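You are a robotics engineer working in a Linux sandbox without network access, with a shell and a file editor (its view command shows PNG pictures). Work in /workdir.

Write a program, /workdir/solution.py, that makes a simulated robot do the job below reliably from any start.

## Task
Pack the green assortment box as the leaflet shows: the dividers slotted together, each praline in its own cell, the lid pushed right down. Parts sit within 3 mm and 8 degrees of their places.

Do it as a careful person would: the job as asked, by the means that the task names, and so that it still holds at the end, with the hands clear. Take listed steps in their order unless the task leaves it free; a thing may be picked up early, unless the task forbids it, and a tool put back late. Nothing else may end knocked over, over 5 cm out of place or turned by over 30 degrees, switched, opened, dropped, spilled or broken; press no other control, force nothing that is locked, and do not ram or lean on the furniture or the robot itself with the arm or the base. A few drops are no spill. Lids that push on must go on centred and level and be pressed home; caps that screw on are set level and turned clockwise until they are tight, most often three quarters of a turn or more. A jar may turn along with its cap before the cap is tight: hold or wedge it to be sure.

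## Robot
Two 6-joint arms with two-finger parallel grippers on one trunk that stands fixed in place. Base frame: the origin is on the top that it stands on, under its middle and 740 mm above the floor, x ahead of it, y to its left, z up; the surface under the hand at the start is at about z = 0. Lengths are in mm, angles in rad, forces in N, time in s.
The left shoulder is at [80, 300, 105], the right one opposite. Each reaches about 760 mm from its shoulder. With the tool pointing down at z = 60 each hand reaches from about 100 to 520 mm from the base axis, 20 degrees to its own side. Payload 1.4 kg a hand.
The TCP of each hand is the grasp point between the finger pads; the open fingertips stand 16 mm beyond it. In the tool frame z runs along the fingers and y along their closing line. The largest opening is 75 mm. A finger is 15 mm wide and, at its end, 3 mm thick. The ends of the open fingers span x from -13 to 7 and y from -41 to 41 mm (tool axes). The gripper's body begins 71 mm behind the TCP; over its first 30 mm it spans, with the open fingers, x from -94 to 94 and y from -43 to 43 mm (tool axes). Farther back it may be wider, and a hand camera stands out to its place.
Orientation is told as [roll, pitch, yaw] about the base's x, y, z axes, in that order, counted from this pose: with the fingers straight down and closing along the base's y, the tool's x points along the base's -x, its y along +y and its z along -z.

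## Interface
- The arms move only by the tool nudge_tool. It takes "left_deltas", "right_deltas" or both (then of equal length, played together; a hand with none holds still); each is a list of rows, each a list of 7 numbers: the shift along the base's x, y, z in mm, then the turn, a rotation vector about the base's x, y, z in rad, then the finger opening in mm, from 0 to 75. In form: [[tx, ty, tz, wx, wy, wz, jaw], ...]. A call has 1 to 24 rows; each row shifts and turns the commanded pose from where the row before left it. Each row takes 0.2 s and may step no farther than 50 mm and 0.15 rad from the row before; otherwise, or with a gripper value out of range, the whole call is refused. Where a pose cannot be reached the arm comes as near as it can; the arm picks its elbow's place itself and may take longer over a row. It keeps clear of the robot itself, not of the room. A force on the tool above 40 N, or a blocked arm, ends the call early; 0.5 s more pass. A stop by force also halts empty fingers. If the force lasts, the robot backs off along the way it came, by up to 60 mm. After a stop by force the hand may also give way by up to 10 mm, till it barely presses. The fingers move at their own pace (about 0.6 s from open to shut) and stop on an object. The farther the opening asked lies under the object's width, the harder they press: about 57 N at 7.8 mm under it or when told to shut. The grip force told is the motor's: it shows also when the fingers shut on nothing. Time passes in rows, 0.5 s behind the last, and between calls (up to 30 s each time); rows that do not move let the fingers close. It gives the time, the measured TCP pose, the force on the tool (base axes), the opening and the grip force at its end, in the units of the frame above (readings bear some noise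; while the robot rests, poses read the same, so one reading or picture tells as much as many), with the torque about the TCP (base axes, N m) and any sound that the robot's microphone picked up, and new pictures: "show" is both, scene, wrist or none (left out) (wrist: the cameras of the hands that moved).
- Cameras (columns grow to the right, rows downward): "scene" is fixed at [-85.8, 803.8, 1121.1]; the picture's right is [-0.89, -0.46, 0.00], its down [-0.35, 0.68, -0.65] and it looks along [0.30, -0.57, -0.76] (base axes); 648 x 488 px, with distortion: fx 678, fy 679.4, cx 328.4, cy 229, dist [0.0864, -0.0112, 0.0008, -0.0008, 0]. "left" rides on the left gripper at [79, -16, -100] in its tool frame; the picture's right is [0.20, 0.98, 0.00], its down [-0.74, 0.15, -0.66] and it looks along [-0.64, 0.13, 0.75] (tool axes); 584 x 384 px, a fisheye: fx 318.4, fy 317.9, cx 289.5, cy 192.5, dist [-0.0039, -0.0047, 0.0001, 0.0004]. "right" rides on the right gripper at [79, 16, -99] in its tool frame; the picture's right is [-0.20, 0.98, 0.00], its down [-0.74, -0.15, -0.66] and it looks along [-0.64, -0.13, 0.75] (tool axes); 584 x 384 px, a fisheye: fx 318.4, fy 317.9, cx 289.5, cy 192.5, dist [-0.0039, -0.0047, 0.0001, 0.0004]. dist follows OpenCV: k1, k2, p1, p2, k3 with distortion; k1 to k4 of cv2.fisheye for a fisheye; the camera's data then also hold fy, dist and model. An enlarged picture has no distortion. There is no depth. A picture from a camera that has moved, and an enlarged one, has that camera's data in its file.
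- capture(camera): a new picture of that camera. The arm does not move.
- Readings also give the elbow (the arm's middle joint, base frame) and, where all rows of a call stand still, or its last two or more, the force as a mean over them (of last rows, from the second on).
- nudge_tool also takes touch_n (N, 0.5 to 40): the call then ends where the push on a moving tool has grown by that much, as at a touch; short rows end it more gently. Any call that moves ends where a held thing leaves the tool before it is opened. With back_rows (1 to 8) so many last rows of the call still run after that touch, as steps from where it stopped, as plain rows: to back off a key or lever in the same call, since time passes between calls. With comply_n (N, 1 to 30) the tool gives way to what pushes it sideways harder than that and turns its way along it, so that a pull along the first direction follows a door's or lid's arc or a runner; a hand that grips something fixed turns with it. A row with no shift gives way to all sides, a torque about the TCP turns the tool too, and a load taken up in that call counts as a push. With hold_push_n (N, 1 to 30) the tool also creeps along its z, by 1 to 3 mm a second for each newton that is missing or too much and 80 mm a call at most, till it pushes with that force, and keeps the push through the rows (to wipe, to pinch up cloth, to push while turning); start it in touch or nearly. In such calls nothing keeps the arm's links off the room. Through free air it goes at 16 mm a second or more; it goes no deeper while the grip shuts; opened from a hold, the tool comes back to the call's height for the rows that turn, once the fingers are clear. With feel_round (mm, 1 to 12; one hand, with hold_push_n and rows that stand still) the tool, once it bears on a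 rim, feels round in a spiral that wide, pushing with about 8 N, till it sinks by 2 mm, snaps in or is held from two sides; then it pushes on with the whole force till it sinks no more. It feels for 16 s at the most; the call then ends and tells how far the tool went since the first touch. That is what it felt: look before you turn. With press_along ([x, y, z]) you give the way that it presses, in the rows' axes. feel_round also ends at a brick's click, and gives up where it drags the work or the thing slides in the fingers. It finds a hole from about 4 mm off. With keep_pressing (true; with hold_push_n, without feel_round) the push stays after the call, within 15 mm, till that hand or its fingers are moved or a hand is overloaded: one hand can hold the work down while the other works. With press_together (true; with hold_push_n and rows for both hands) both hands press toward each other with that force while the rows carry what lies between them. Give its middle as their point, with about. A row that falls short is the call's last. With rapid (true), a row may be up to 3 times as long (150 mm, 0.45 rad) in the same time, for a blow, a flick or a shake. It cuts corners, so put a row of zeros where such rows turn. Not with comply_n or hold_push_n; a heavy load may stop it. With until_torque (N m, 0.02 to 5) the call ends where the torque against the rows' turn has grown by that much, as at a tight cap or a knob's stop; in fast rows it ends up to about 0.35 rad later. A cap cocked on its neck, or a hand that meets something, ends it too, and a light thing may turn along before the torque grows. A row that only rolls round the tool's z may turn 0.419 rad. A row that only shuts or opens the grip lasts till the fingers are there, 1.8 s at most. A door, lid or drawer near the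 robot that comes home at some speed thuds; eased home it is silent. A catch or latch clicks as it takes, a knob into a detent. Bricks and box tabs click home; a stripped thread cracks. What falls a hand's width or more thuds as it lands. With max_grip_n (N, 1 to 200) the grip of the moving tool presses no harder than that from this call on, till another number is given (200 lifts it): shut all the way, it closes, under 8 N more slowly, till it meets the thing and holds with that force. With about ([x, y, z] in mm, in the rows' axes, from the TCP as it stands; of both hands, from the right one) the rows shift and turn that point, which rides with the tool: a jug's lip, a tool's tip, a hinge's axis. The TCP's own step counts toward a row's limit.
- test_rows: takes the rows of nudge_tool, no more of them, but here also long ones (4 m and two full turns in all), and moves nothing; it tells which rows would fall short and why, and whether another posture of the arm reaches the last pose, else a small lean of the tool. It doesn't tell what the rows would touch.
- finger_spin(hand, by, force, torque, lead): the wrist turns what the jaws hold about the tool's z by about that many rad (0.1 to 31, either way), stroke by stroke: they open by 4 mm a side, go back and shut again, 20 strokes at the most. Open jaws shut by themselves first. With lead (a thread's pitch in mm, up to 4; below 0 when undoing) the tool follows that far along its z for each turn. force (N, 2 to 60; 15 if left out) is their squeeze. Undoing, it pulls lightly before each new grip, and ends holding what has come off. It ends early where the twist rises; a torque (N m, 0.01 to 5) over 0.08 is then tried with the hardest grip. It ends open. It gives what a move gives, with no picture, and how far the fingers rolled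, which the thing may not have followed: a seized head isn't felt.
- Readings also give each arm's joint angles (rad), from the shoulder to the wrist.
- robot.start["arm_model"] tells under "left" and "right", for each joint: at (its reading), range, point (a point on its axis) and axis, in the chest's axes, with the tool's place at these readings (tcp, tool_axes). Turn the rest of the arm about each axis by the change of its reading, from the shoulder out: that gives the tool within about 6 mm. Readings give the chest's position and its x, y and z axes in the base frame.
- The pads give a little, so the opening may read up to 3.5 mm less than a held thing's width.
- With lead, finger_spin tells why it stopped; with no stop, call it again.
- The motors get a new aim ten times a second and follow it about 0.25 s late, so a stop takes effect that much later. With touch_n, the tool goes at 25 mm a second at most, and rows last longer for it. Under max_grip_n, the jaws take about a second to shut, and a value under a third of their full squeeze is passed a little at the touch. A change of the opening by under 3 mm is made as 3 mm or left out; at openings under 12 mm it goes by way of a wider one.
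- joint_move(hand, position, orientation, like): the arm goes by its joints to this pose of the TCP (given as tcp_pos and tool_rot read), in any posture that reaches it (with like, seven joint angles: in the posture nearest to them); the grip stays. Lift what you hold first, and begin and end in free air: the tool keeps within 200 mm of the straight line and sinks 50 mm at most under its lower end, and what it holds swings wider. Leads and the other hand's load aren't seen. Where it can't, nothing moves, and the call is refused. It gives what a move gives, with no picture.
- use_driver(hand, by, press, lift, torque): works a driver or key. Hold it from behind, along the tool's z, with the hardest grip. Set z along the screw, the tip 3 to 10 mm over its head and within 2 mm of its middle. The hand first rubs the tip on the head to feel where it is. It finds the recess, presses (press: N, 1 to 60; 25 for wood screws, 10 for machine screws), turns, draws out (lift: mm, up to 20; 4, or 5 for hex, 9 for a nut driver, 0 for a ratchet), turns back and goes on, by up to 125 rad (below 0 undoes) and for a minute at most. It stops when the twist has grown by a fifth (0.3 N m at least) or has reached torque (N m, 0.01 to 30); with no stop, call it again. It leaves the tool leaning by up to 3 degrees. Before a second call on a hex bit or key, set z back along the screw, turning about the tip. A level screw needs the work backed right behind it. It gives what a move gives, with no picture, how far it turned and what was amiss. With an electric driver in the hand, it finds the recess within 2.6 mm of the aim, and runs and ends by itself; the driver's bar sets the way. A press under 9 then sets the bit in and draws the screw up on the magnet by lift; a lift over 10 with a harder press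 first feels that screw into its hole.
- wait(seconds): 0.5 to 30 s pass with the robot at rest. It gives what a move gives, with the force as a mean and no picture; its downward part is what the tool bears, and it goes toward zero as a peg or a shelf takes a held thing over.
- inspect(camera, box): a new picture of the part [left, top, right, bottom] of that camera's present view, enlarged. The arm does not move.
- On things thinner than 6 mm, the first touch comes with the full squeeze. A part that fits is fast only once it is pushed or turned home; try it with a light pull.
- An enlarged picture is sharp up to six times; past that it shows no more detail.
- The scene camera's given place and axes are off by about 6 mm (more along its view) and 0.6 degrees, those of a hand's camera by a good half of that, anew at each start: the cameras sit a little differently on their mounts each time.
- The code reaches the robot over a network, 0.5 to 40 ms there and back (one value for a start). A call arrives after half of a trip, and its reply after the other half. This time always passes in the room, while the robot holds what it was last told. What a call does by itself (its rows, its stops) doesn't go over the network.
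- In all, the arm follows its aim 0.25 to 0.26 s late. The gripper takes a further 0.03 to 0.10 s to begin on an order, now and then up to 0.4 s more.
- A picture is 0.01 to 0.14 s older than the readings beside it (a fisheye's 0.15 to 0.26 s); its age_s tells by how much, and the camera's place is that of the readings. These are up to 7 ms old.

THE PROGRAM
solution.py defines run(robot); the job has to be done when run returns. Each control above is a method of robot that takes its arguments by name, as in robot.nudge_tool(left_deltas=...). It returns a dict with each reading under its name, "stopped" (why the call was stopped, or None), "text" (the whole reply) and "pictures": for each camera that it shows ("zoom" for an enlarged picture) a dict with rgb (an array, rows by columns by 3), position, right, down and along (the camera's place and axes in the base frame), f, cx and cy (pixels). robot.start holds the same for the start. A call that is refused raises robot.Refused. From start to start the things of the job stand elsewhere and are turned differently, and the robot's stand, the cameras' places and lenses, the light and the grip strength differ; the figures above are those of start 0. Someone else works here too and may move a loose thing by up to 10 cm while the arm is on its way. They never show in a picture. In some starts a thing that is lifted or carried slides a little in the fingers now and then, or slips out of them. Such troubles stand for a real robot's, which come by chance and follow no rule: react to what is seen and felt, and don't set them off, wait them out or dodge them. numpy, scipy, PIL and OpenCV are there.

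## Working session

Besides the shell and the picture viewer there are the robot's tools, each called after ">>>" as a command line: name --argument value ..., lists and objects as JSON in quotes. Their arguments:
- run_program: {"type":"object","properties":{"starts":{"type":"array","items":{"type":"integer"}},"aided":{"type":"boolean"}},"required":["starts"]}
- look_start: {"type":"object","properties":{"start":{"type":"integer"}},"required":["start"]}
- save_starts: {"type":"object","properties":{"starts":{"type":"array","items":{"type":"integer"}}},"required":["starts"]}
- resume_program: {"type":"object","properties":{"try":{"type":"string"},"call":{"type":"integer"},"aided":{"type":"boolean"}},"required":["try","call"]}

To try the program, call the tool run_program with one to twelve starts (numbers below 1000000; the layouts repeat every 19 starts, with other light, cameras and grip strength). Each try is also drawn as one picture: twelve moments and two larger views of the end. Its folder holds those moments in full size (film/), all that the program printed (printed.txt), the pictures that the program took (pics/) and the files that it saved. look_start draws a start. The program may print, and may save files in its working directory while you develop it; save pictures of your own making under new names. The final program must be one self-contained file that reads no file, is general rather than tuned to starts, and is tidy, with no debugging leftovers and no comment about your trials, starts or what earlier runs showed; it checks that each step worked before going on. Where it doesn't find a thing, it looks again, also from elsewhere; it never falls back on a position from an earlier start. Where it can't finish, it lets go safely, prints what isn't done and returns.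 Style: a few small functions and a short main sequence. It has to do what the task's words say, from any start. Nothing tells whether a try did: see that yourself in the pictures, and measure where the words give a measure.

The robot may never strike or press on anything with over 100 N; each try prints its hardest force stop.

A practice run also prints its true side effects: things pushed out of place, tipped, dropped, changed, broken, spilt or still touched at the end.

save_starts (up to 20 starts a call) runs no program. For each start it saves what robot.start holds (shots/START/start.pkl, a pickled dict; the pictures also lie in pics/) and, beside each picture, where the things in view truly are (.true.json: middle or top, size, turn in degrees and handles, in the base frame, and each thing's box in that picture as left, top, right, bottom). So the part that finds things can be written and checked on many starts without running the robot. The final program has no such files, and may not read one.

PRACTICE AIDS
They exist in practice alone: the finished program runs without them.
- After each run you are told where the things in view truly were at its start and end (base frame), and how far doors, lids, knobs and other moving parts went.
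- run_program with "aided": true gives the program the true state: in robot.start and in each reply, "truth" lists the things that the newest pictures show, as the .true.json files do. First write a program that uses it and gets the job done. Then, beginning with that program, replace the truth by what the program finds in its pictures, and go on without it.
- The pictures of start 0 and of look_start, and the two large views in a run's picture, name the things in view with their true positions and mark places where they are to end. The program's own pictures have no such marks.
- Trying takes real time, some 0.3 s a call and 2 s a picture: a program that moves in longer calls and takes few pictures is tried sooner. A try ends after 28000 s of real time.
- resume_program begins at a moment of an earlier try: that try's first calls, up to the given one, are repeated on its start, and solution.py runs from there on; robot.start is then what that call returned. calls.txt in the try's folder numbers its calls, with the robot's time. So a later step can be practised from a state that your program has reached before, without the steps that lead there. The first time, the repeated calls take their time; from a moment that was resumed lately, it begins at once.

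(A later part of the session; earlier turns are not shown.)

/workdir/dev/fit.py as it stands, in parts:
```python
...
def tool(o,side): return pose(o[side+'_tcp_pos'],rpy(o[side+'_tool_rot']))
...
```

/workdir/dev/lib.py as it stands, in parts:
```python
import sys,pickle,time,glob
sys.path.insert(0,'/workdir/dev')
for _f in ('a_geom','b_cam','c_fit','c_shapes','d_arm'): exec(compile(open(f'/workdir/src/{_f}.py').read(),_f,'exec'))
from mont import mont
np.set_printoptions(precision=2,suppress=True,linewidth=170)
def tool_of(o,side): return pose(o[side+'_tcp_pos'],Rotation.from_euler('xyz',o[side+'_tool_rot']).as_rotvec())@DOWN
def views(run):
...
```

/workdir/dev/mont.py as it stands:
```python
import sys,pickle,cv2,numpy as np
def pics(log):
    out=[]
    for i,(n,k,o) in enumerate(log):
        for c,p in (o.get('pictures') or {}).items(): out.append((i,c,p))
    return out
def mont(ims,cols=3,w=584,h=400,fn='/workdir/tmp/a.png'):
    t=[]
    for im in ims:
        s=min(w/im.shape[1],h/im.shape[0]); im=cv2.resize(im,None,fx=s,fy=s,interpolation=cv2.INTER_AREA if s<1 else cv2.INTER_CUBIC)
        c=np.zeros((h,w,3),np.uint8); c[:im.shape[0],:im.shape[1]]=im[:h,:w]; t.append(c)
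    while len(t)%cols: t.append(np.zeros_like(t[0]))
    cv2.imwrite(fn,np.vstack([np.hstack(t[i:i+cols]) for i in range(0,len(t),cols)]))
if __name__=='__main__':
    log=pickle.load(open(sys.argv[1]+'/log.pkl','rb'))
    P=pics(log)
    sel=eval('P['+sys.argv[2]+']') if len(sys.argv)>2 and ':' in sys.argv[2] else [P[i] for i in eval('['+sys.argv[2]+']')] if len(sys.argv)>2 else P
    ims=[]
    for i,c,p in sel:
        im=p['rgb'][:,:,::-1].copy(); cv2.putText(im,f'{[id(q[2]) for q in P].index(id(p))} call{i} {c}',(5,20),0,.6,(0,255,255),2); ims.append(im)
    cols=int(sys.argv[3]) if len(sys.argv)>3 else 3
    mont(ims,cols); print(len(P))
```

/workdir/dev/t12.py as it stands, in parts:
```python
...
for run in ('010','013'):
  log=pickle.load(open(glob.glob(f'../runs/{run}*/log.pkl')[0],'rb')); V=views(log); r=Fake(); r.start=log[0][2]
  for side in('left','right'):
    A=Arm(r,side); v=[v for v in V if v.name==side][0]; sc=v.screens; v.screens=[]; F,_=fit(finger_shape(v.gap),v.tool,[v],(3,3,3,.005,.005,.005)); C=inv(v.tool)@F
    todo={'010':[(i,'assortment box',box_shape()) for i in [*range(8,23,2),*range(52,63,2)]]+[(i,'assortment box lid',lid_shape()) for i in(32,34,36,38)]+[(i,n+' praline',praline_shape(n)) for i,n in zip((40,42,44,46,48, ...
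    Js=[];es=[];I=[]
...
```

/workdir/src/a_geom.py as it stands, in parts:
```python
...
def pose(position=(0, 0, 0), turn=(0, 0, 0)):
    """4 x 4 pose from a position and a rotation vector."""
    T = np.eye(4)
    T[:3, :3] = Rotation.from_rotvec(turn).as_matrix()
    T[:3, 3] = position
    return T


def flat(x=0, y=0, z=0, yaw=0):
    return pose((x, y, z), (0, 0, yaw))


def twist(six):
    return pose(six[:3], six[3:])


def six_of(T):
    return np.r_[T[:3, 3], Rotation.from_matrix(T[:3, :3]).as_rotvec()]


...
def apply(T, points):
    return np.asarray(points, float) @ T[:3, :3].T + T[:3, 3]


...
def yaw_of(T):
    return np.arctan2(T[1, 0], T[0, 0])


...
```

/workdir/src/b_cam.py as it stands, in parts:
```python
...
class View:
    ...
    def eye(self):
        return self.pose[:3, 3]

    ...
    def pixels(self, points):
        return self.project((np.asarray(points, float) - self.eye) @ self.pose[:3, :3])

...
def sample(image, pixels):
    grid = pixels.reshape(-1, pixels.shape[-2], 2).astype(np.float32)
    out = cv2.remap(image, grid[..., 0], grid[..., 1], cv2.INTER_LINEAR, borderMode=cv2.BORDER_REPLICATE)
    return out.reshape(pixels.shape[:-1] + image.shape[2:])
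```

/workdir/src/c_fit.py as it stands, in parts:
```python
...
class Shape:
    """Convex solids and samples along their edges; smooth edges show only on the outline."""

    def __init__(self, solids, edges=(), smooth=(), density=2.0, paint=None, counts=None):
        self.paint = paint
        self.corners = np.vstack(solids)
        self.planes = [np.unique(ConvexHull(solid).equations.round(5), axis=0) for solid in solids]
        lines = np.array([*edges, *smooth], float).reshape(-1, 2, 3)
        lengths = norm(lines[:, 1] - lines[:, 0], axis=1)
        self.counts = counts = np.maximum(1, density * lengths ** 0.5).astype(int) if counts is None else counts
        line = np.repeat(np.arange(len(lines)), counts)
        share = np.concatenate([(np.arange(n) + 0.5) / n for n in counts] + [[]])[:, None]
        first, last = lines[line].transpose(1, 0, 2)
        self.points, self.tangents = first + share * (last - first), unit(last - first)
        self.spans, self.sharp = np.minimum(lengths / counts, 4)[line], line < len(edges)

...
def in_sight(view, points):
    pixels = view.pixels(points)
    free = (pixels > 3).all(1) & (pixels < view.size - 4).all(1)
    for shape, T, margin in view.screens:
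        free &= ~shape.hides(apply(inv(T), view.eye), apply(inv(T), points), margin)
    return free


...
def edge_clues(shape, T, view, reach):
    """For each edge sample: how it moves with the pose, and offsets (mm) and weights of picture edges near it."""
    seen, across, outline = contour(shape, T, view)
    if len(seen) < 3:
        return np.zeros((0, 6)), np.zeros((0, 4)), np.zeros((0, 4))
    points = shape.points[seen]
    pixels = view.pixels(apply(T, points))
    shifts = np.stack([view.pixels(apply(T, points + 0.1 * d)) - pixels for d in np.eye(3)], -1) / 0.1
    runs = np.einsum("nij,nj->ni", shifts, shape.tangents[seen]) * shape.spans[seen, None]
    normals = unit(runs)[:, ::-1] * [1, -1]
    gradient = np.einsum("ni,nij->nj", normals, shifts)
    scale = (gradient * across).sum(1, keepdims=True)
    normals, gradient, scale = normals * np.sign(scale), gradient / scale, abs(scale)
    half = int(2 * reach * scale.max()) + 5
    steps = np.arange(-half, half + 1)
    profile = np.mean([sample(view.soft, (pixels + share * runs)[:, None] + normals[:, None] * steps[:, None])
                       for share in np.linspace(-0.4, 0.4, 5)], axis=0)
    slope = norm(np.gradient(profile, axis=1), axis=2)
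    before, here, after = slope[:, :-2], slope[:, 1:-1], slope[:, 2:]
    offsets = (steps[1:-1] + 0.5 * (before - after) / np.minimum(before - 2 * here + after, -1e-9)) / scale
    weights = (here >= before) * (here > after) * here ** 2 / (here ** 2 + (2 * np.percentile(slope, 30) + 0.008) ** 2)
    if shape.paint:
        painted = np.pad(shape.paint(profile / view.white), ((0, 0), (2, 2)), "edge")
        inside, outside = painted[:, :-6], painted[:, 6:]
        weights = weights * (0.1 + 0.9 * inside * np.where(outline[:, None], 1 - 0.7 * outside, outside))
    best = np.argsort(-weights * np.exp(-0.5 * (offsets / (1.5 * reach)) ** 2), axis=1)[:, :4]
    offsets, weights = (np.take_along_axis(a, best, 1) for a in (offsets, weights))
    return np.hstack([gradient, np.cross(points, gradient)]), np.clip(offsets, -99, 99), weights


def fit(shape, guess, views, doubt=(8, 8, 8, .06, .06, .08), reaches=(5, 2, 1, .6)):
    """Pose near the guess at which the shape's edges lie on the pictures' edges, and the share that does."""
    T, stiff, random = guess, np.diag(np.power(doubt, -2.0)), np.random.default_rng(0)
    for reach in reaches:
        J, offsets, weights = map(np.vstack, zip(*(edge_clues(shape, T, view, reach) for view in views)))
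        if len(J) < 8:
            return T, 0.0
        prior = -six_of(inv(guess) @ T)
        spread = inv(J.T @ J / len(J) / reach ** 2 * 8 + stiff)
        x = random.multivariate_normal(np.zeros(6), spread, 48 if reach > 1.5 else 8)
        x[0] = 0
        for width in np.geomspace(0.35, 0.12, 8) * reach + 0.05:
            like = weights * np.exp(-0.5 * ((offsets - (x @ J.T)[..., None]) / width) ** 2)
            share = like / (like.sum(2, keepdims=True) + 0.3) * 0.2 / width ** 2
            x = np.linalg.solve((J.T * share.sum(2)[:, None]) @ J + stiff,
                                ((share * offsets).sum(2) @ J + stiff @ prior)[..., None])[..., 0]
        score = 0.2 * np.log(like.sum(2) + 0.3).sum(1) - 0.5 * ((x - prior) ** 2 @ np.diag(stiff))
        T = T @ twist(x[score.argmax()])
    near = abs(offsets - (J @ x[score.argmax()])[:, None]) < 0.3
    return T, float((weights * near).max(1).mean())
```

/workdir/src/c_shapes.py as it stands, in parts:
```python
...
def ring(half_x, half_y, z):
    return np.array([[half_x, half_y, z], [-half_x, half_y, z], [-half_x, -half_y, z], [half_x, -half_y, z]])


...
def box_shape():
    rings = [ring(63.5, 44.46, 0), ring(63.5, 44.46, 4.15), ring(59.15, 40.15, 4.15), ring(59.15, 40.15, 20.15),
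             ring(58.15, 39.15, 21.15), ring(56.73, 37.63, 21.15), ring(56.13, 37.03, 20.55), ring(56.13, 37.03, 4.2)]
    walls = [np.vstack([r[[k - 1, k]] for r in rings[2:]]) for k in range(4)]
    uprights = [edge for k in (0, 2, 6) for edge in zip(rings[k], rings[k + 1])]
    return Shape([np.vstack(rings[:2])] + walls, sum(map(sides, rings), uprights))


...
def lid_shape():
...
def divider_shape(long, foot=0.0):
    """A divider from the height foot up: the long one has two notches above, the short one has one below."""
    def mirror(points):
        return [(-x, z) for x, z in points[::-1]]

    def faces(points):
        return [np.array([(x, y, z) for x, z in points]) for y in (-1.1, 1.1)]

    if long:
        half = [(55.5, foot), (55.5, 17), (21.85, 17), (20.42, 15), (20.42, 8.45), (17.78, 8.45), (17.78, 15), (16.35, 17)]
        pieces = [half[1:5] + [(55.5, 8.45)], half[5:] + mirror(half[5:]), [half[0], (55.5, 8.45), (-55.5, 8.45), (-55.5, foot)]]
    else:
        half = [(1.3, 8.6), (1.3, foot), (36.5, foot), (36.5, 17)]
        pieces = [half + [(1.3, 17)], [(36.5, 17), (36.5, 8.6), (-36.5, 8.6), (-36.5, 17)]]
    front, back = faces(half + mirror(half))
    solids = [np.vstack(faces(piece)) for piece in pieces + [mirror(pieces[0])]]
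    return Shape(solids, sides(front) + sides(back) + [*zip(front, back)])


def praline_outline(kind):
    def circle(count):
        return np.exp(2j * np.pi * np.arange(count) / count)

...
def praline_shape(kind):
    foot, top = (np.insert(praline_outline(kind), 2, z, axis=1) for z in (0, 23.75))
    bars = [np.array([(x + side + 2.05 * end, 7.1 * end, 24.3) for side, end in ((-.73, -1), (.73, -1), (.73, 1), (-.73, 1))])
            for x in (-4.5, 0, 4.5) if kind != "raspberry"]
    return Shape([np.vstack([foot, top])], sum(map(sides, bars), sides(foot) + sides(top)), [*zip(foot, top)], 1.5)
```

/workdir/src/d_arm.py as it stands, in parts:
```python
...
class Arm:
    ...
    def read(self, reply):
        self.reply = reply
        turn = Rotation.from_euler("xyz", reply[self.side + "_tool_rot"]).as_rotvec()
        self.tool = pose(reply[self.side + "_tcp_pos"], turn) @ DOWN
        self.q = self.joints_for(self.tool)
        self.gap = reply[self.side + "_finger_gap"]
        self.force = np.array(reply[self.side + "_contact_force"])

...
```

```bash
cd /workdir/dev; python3 - <<'E'
s=open('../src/c_fit.py').read()
a=s.index('    if shape.paint:'); b=s.index('    best = np.argsort')
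s=s[:a]+'''    if shape.tint is not None:
        tint = np.pad(np.log(profile + 0.03) @ shape.tint, ((0, 0), (2, 2)), "edge")
        inside, outside = tint[:, :-6], tint[:, 6:]
        level = np.minimum(inside, outside) - np.percentile(tint.max(1), 70)
        weights = weights * np.clip(np.where(outline[:, None], inside - outside - 0.1, level + 0.5) / 0.25, 0.1, 1)
'''+s[b:]
s=s.replace('paint=None','tint=None').replace('self.paint = paint','self.tint = tint')
s+='''

def best_fit(shape, guess, views, doubt, enough):
    """Fits from scattered starts until two agree on a good pose. None if there is no good pose."""
    random, found = np.random.default_rng(1), []
    for attempt in range(10):
        start = guess @ twist(random.uniform(-1, 1, 6) * doubt * min(attempt / 3, 1) * [1, 1, 1, .4, .4, .6])
        found.append(fit(shape, guess, start, views, doubt))
        T, quality = max(found, key=lambda result: result[1])
        if quality > enough and sum(norm(six_of(inv(T) @ other) * REACH_MM) < 1 for other, _ in found) > 1:
            break
    note("fit", shape, guess, T, views, quality, attempt)
    return T if quality > enough else None


def likely_places(part, view, around):
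    """Poses at which the picture, laid flat at the height of the part's top, looks most like the part's sketch."""
    step, middle = part.grain, flat(*around[:2], part.base + part.top)
    span = np.arange(-220, 220, step)
    grid = np.stack(np.meshgrid(span, span, [0]), -1)[:, :, 0]
    plan = np.log(sample(view.soft, view.pixels(apply(middle, grid))) + 0.03)
    free = in_sight(view, apply(middle, grid[::4, ::4]).reshape(-1, 3)).reshape(grid[::4, ::4].shape[:2])
    free = cv2.resize(free.astype(np.uint8), plan.shape[:2]) > 0
    plan[~free] = np.median(plan[free], axis=0)
    mix = np.eye(3) if part.shape.tint is None else part.shape.tint[:, None]
    plan, sketch = (np.float32(image @ mix) for image in (plan, np.log(part.sketch / 255 + 0.03)))
    plan += np.random.default_rng(0).normal(0, 0.02, plan.shape).astype(np.float32)
    found = []
    for yaw in np.radians(np.arange(0, 180 * len(part.poses_apart), part.yaw_step)):
        turn = cv2.getRotationMatrix2D((220 / step, 220 / step), np.degrees(yaw), 1)
        turned = cv2.warpAffine(plan, turn, plan.shape[:2], borderMode=cv2.BORDER_REPLICATE)
        score = cv2.matchTemplate(turned, sketch, cv2.TM_CCOEFF_NORMED)
        for _ in range(3):
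            _, best, _, at = cv2.minMaxLoc(score)
            cv2.circle(score, at, int(25 / step), -1, -1)
            found.append((best, middle @ flat(0, 0, -part.top, yaw) @ flat(*(at + np.array(sketch.shape[1::-1]) / 2 - 0.5) * step - 220)))
    places = []
    for score, T in sorted(found, key=lambda item: -item[0]):
        if score > 0.3 and all(norm(T[:3, 3] - other[:3, 3]) > 20 for _, other in places):
            places.append((score, T))
    return places[:4]
'''
s=s.replace('''def fit(shape, guess, views, doubt=(8, 8, 8, .06, .06, .08), reaches=(5, 2, 1, .6)):''','''def fit(shape, guess, T, views, doubt):''').replace("    T, stiff, random = guess, np.diag","    stiff, random = np.diag").replace("for reach in reaches:","for reach in (5, 2, 1, 0.6):")
open('../src/c_fit.py','w').write(s)
s=open('../src/c_shapes.py').read()
s=s.replace("[*zip(front, back)])","[*zip(front, back)], tint=np.array([-0.7, 1.7, -1]))")
s+='''

class Part:
    """A thing of the job: its shape, a sketch of its top, how it is gripped and where it belongs in the box."""

    def __init__(self, name, shape, base, top, grain, yaw_step, ground, patches, place=None, symmetric=True):
        self.name, self.shape, self.base, self.top, self.grain, self.yaw_step = name, shape, base, top, grain, yaw_step
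        self.place, self.colour = place, np.array(patches[0][1])
        self.poses_apart = [0] if symmetric else [0, 1]
        half = (abs(patches[0][0][:, :2]).max(0) / grain).astype(int) + 5
        sketch = np.full((*(8 * half[::-1] + 4), 3), ground, np.uint8)
        for outline, colour in patches:
            cv2.fillPoly(sketch, [np.int32((outline[:, :2] / grain + half + 0.5) * 4)], colour)
        self.sketch = cv2.GaussianBlur(cv2.resize(sketch, None, fx=0.25, fy=0.25, interpolation=cv2.INTER_AREA), (0, 0), 0.7)


TABLE, WOOD, GREEN, PINK, GOLD = (195, 190, 185), (190, 150, 95), (75, 95, 75), (205, 150, 160), (185, 160, 55)
BROWN, CREAM = (55, 38, 30), (205, 205, 190)
PRALINES = {"dark": (BROWN, GOLD), "white": (CREAM, BROWN), "raspberry": ((165, 45, 50), None),
            "pistachio": ((130, 160, 75), CREAM), "orange": ((190, 120, 30), BROWN), "violet": ((115, 80, 155), CREAM)}
BARS = [np.array([(x + side + 2.05 * end, 7.1 * end, 24.3) for side, end in ((-.73, -1), (.73, -1), (.73, 1), (-.73, 1))])
        for x in (-4.5, 0, 4.5)]
FLOOR, RIM, PITCH = 4.2, 21.15, 38.2


def make_box():
    return Part("box", box_shape(), 0, 14, 2.5, 10, TABLE, [(ring(63, 45, 0), GREEN)])


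def make_lid():
    patches = [(ring(64, 45, 0), GREEN), (ring(63, 7, 0), PINK), (ring(7, 44, 0), PINK), (ring(29, 9, 0), PINK)]
    return Part("lid", lid_shape(), 10, 30, 2.5, 10, (195, 170, 140), patches, flat(z=4.15))


def make_divider(long, place):
    return Part("long divider" if long else "short divider", divider_shape(long), 5, 13, 1.5, 4, WOOD,
                [(ring(55.5 if long else 36.5, 2.5, 0), GOLD)], place)


def make_praline(kind, place):
    body, bars = PRALINES[kind]
    patches = [(praline_outline(kind), body)] + [(bar, bars) for bar in BARS if bars]
    return Part(kind + " praline", praline_shape(kind), 4, 24, 0.9, 12, (180, 175, 165), patches, place, bars is not None)
'''
a=s.index('    bars = [np.array([(x + side'); b=s.index('    return Shape([np.vstack([foot, top])], sum(map')
s=s[:a]+'    bars = [] if kind == "raspberry" else BARS\n'+s[b:]
open('../src/c_shapes.py','w').write(s)
open('../src/a_geom.py','a').write('REACH_MM = np.array([1, 1, 1, 30, 30, 40])\n')
E
cat >> lib.py <<'E'
def note(*a): pass
E
cat > t13.py <<'E'
from lib import *
parts=[make_box(),make_lid(),make_divider(True,None),make_divider(False,None)]+[make_praline(k,None) for k in PRALINES]
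for run,idx in (('010',(7,9,13,21,51,57,23,25,29,31,33,39,41,47)),('013',(39,41))):
    V=views(run); tr=pickle.load(open(glob.glob(f'../runs/{run}*/log.pkl')[0],'rb'))[0][2]['truth']
    for i in idx:
        v=V[i]
        for p in parts:
            ts=[t for t in tr if t['name'].replace('assortment box lid','lid').replace('assortment ','')==p.name and in_sight(v,np.array([t['centre']]))[0] and norm(t['centre'][:2]-v.tool[:2,3])<150]
            if not ts: continue
            t0=time.time(); C=likely_places(p,v,v.tool[:3,3]); out=[]
            for sc,T in C[:3]:
                t=min(ts,key=lambda t:norm(t['centre'][:2]-T[:2,3])); d=norm(t['centre'][:2]-T[:2,3])
                out.append(f"{sc:.2f}:"+(f"OK {d:.0f}mm {(np.degrees(yaw_of(T))-t['yaw']+90)%180-90:.0f}°" if d<25 else 'x'))
            print(run,i,p.name,out,f'{time.time()-t0:.1f}s')
E
python3 t13.py
```

```text
010 7 box ['0.83:OK 14mm -1°', '0.54:OK 14mm 89°', '0.54:x'] 0.1s
010 9 box ['0.69:OK 8mm -1°', '0.56:OK 19mm 59°', '0.48:OK 25mm -1°'] 0.1s
010 13 box ['0.81:OK 10mm -1°', '0.53:OK 11mm -61°', '0.49:x'] 0.1s
010 21 box ['0.77:OK 11mm -1°', '0.54:x', '0.50:OK 19mm 19°'] 0.1s
010 51 box ['0.80:OK 11mm -1°', '0.53:OK 16mm 89°', '0.47:OK 20mm -71°'] 0.1s
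010 57 box ['0.82:OK 16mm -1°', '0.50:OK 16mm 89°', '0.49:x'] 0.1s
010 23 lid ['0.44:x', '0.36:OK 17mm 0°', '0.33:x'] 0.1s
010 23 long divider ['0.80:OK 4mm -2°', '0.68:x', '0.66:x'] 0.1s
010 23 short divider ['0.95:OK 1mm -2°', '0.77:x', '0.77:x'] 0.1s
010 25 long divider ['0.90:OK 4mm -2°', '0.78:OK 22mm -2°', '0.74:x'] 0.1s
010 25 short divider ['0.91:OK 3mm -6°', '0.86:x', '0.85:x'] 0.1s
010 29 lid ['0.35:OK 3mm 0°', '0.34:x', '0.31:x'] 0.1s
010 29 long divider ['0.88:OK 5mm -2°', '0.72:x', '0.69:OK 22mm -2°'] 0.1s
010 29 short divider ['0.93:OK 5mm -2°', '0.90:OK 4mm -2°', '0.89:x'] 0.1s
010 31 lid ['0.51:OK 4mm 0°', '0.37:x', '0.37:x'] 0.1s
010 31 long divider ['0.89:OK 7mm -2°', '0.71:x', '0.70:x'] 0.1s
010 31 short divider ['0.92:OK 8mm -2°', '0.88:x', '0.87:OK 8mm -2°'] 0.1s
010 33 lid ['0.42:OK 3mm 0°', '0.34:OK 24mm 20°', '0.33:x'] 0.1s
010 33 long divider ['0.76:OK 22mm -2°', '0.68:OK 3mm -2°', '0.51:x'] 0.1s
010 39 dark praline ['0.91:OK 5mm 3°', '0.65:x', '0.61:x'] 0.7s
010 39 raspberry praline ['0.72:OK 10mm -2°', '0.68:x', '0.63:x'] 1.2s
010 39 orange praline ['0.79:OK 2mm 8°', '0.69:x', '0.62:x'] 0.6s
010 41 dark praline ['0.66:x', '0.62:OK 19mm -57°', '0.60:x'] 0.6s
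010 41 white praline ['0.71:OK 2mm -1°', '0.43:x', '0.41:x'] 0.6s
010 41 raspberry praline ['0.77:OK 23mm -38°', '0.71:x', '0.70:x'] 1.3s
010 41 pistachio praline ['0.55:OK 18mm 85°', '0.53:x', '0.47:x'] 0.7s
010 41 orange praline ['0.74:x', '0.72:OK 5mm -4°', '0.65:x'] 0.7s
010 41 violet praline ['0.49:x', '0.48:OK 9mm 18°', '0.45:x'] 0.7s
010 47 dark praline ['0.65:OK 8mm -81°', '0.62:x', '0.60:x'] 0.7s
010 47 raspberry praline ['0.74:x', '0.74:OK 15mm -2°', '0.69:x'] 1.4s
010 47 orange praline ['0.92:OK 4mm -4°', '0.65:x', '0.61:x'] 0.7s
013 39 lid ['0.41:x', '0.31:OK 14mm 3°', '0.30:x'] 0.1s
013 39 long divider ['0.55:OK 12mm -3°', '0.48:x', '0.46:x'] 0.1s
013 39 short divider ['0.68:OK 8mm -3°', '0.55:x', '0.53:x'] 0.1s
013 41 lid ['0.45:x', '0.32:OK 20mm -7°', '0.32:x'] 0.1s
013 41 long divider ['0.52:x', '0.47:x', '0.47:OK 15mm -7°'] 0.1s
013 41 short divider ['0.70:OK 7mm 1°', '0.61:OK 10mm -3°', '0.48:x'] 0.1s
```

```bash
cd /workdir/dev; python3 - <<'E'
s=open('../src/c_fit.py').read()
s=s.replace('''    mix = np.eye(3) if part.shape.tint is None else part.shape.tint[:, None]
''','''    mix = (np.eye(3) - part.hue_only / 3) if part.shape.tint is None else part.shape.tint[:, None]
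''')
open('../src/c_fit.py','w').write(s)
s=open('../src/c_shapes.py').read()
s=s.replace("        self.place, self.colour","        self.hue_only = 0.7\n        self.place, self.colour")
open('../src/c_shapes.py','w').write(s)
s=open('t13.py').read()
s=s.replace("for run,idx","""import sys
for p in parts: p.hue_only=float(sys.argv[1])
parts[1]=Part("lid", lid_shape(), 10, 32, 2.5, 10, eval(sys.argv[2]), [(ring(63, 44, 0), GREEN), (ring(63, 6, 0), PINK), (ring(6, 44, 0), PINK), (ring(29, 9, 0), PINK)]); parts[1].hue_only=float(sys.argv[3])
parts=[p for p in parts if 'divider' not in p.name and p.name!='box']
for run,idx""",1).replace(",f'{time.time()-t0:.1f}s'","")
open('t13.py','w').write(s)
E
python3 t13.py 0.7 "(195,170,140)" 0.7 > ../tmp/o1; python3 t13.py 0.85 "(160,140,115)" 0.9 > ../tmp/o2; paste ../tmp/o1 <(cut -d'[' -f2 ../tmp/o2) | tr -d "'"
```

```text
010 23 lid [0.35:OK 8mm 0°]	0.40:OK 4mm -90°]
010 29 lid [0.42:OK 2mm 0°]	0.50:OK 2mm 0°, 0.30:x]
010 31 lid [0.58:OK 6mm 0°, 0.36:x, 0.30:x]	0.65:OK 6mm 0°, 0.38:x, 0.35:x]
010 33 lid [0.50:OK 1mm 0°]	0.59:OK 2mm 0°, 0.31:x]
010 39 dark praline [0.91:OK 5mm 3°, 0.55:x, 0.53:x]	0.91:OK 5mm 3°, 0.63:x, 0.53:x]
010 39 raspberry praline [0.71:OK 9mm 10°, 0.59:x, 0.54:x]	0.74:OK 7mm -2°, 0.61:x, 0.52:x]
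010 39 orange praline [0.85:OK 3mm 32°, 0.60:x, 0.53:x]	0.86:OK 3mm 32°, 0.66:x, 0.53:x]
010 41 dark praline [0.64:x, 0.55:x, 0.55:OK 6mm 27°]	0.65:OK 4mm 15°, 0.64:x, 0.61:x]
010 41 white praline [0.65:OK 2mm -1°, 0.39:x, 0.35:x]	0.53:OK 2mm -1°, 0.35:x, 0.31:x]
010 41 raspberry praline [0.76:OK 24mm -2°, 0.56:OK 5mm -86°, 0.52:x]	0.76:OK 23mm -2°, 0.59:OK 6mm -74°, 0.53:x]
010 41 pistachio praline [0.56:x, 0.54:OK 16mm 73°, 0.34:x]	0.57:OK 15mm 73°, 0.56:x, 0.36:x]
010 41 orange praline [0.78:OK 6mm -16°, 0.60:x, 0.49:x]	0.79:OK 6mm -16°, 0.60:x, 0.58:x]
010 41 violet praline [0.55:OK 5mm 54°]	0.64:OK 1mm -6°]
010 47 dark praline [0.62:x, 0.58:OK 7mm 3°, 0.50:x]	0.71:x, 0.70:OK 4mm 3°, 0.50:x]
010 47 raspberry praline [0.69:OK 15mm -14°, 0.64:OK 9mm 82°, 0.55:x]	0.70:OK 14mm -14°, 0.68:OK 9mm 82°, 0.53:x]
010 47 orange praline [0.94:OK 5mm -76°, 0.47:x, 0.45:x]	0.94:OK 5mm -76°, 0.56:x, 0.49:x]
013 39 lid []	0.33:OK 16mm -87°]
013 41 lid [0.31:OK 22mm -7°]	0.31:OK 21mm -87°]
```

```bash
cd /workdir/dev; python3 - <<'E'
s=open('../src/c_fit.py').read()
a=s.index('def likely_places')
s=s[:a]+'''def looks(image, tint):
    """Colour and edge strength of a picture, in terms that change little with the light."""
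    log = np.log(image + 0.05).astype(np.float32)
    colour = log @ np.float32(np.eye(3) - 0.27 if tint is None else tint[:, None])
    slope = sum((cv2.Sobel(log, -1, dx, 1 - dx) ** 2).sum(2) for dx in (0, 1))
    edges = cv2.GaussianBlur(slope / (slope + G0), (0, 0), 0.8)
    return np.dstack([colour, edges * EW * (tint is None)])


def likely_places(part, view, around, radius):
    """Poses at which the picture, laid flat at the height of the part's top, looks most like the part's sketch."""
    step, middle = part.grain, flat(*around[:2], around[2] + part.top)
    span = np.arange(-radius, radius, step)
    grid = apply(middle, np.stack(np.meshgrid(span, span, [0]), -1)[:, :, 0])
    sharpness = step * view.focal[0] / norm(view.eye - middle[:3, 3])
    plan = sample(cv2.GaussianBlur(view.soft, (0, 0), 0.4 * sharpness), view.pixels(grid))
    plan, sketch = looks(plan, part.shape.tint), looks(part.sketch / 255, part.shape.tint)
    free = in_sight(view, grid[::4, ::4].reshape(-1, 3)).reshape(grid[::4, ::4].shape[:2])
    free = cv2.resize(np.uint8(free), plan.shape[:2]) > 0
    if not free.any():
        return []
    plan[~free] = np.median(plan[free], axis=0)
    plan += np.random.default_rng(0).normal(0, 0.03, plan.shape).astype(np.float32)
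    found = []
    for yaw in np.radians(np.arange(0, 180 * len(part.poses_apart), part.yaw_step)):
        turn = cv2.getRotationMatrix2D((radius / step, radius / step), np.degrees(yaw), 1)
        turned = cv2.warpAffine(plan, turn, plan.shape[:2], borderMode=cv2.BORDER_REPLICATE)
        score = cv2.matchTemplate(turned, sketch, cv2.TM_CCOEFF_NORMED)
        for _ in range(3):
            _, best, _, at = cv2.minMaxLoc(score)
            cv2.circle(score, at, int(20 / step), -1, -1)
            shift = (at + np.array(sketch.shape[1::-1]) / 2 - 0.5) * step - radius
            found.append((best, middle @ flat(0, 0, -part.top, yaw) @ flat(*shift)))
    places = []
    for score, T in sorted(found, key=lambda item: -item[0]):
        if score > 0.25 and all(norm(T[:3, 3] - other[:3, 3]) > 20 for _, other in places):
            places.append((score, T))
    return places[:4]
G0=.5; EW=1
'''
open('../src/c_fit.py','w').write(s)
E
cat > t13.py <<'E'
from lib import *
import lib
lib.G0=float(sys.argv[1]); lib.EW=float(sys.argv[2])
parts=[make_box(),Part("lid", lid_shape(), 10, 32, 2., 8, (160,140,115), [(ring(63, 44, 0), GREEN), (ring(63, 6, 0), PINK), (ring(6, 44, 0), PINK), (ring(29, 9, 0), PINK)])]+[make_praline(k,None) for k in PRALINES]
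for run,idx in (('010',(9,51,23,29,31,33,39,41,47,40,42,44,46,48,50)),):
    V=views(run); tr=pickle.load(open(glob.glob(f'../runs/{run}*/log.pkl')[0],'rb'))[0][2]['truth']
    for i in idx:
        v=V[i]
        for p in parts:
            ts=[t for t in tr if t['name'].replace('assortment box lid','lid').replace('assortment ','')==p.name and in_sight(v,np.array([t['centre']]))[0] and norm(t['centre'][:2]-v.tool[:2,3])<150]
            if not ts: continue
            C=likely_places(p,v,[*ts[0]['centre'][:2],p.base],45 if v.zoom else 200); out=[]
            for sc,T in C[:2]:
                t=min(ts,key=lambda t:norm(t['centre'][:2]-T[:2,3])); d=norm(t['centre'][:2]-T[:2,3])
                out.append(f"{sc:.2f}:"+(f"{d:2.0f}mm{(np.degrees(yaw_of(T))-t['yaw']+90)%180-90:4.0f}" if d<25 else '   x    '))
            print(i,p.name[:6].ljust(6),'[',' '.join(out).ljust(28))
E
python3 t13.py .5 .7 > ../tmp/o1 & python3 t13.py .5 1.4 > ../tmp/o2; python3 t13.py 2 1.4 > ../tmp/o3;  paste ../tmp/o1 <(cut -d'[' -f2 ../tmp/o2)  <(cut -d'[' -f2 ../tmp/o3)
```

```text
9 box    [ 0.48:11mm  -1 0.29:17mm  -1 	 0.43:11mm  -1 0.33:   x     	 0.50: 9mm  -1 0.30:24mm  -1 
51 box    [ 0.40:11mm  -1 0.28:20mm  -1 	 0.32:   x     0.29:11mm  -1 	 0.35:11mm  -1 0.31:10mm  89 
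23 lid    [ 0.42: 4mm   2               	 0.46: 4mm   2 0.29:18mm   2 	 0.46: 4mm   2 0.27:   x     
29 lid    [ 0.40: 4mm   2               	 0.39: 4mm   2 0.30:   x     	 0.38: 3mm   2 0.27:   x     
31 lid    [ 0.57: 6mm  -6 0.30:   x     	 0.55: 6mm  -6 0.31:   x     	 0.57: 6mm  -6 0.30:   x     
33 lid    [ 0.55: 3mm  -6 0.32:   x     	 0.54: 3mm  -6 0.34:   x     	 0.53: 3mm  -6 0.33:   x     
39 dark p [ 0.83: 5mm   3 0.54:   x     	 0.79: 5mm   3 0.53:   x     	 0.82: 5mm   3 0.54:   x     
39 raspbe [ 0.66: 7mm  -2 0.55:   x     	 0.62: 8mm  -2 0.53:   x     	 0.64: 8mm  -2 0.53:   x     
39 orange [ 0.80: 2mm   8 0.61:   x     	 0.75: 2mm   8 0.64:   x     	 0.79: 2mm   8 0.64:   x     
41 dark p [ 0.55:   x     0.51: 3mm   3 	 0.54:   x     0.49: 3mm   3 	 0.54:   x     0.47: 3mm   3 
41 white  [ 0.74: 2mm  -1 0.64:   x     	 0.76: 2mm  -1 0.67:   x     	 0.86: 2mm  -1 0.64:   x     
41 raspbe [ 0.69:25mm  -2 0.53: 4mm  10 	 0.68:23mm -38 0.54:   x     	 0.69:23mm -38 0.51:   x     
41 pistac [ 0.57:   x     0.46:   x     	 0.62:   x     0.56:   x     	 0.60:   x     0.55:   x     
41 orange [ 0.76: 5mm  -4 0.52:   x     	 0.73: 5mm  -4 0.55:   x     	 0.75: 5mm  -4 0.52:   x     
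41 violet [ 0.66: 2mm  -6 0.48:   x     	 0.70: 2mm   6 0.59:   x     	 0.66: 2mm  -6 0.58:   x     
47 dark p [ 0.70: 4mm   3 0.62:   x     	 0.74: 4mm   3 0.62:   x     	 0.72: 4mm   3 0.61:   x     
47 raspbe [ 0.62:18mm  70 0.53:   x     	 0.60:18mm  70 0.53:   x     	 0.59:18mm  70 0.53:   x     
47 orange [ 0.92: 5mm  -4 0.49:   x     	 0.89: 5mm  -4 0.54:   x     	 0.92: 5mm  -4 0.50:   x     
40 dark p [ 0.85: 5mm   3               	 0.81: 5mm   3               	 0.86: 5mm   3               
42 white  [ 0.78: 3mm  -1 0.50:   x     	 0.79: 3mm  -1 0.55:   x     	 0.89: 3mm  -1 0.49:   x     
44 raspbe [ 0.87: 0mm  -2               	 0.79: 0mm  -2 0.27:   x     	 0.85: 0mm  -2               
46 pistac [ 0.81: 4mm   1 0.27:   x     	 0.78: 4mm   1 0.33:   x     	 0.82: 4mm   1 0.29:   x     
48 orange [ 0.94: 4mm  -4               	 0.91: 4mm  -4               	 0.94: 4mm  -4               
50 violet [ 0.84: 3mm   6               	 0.83: 3mm   6               	 0.86: 3mm   6               
```

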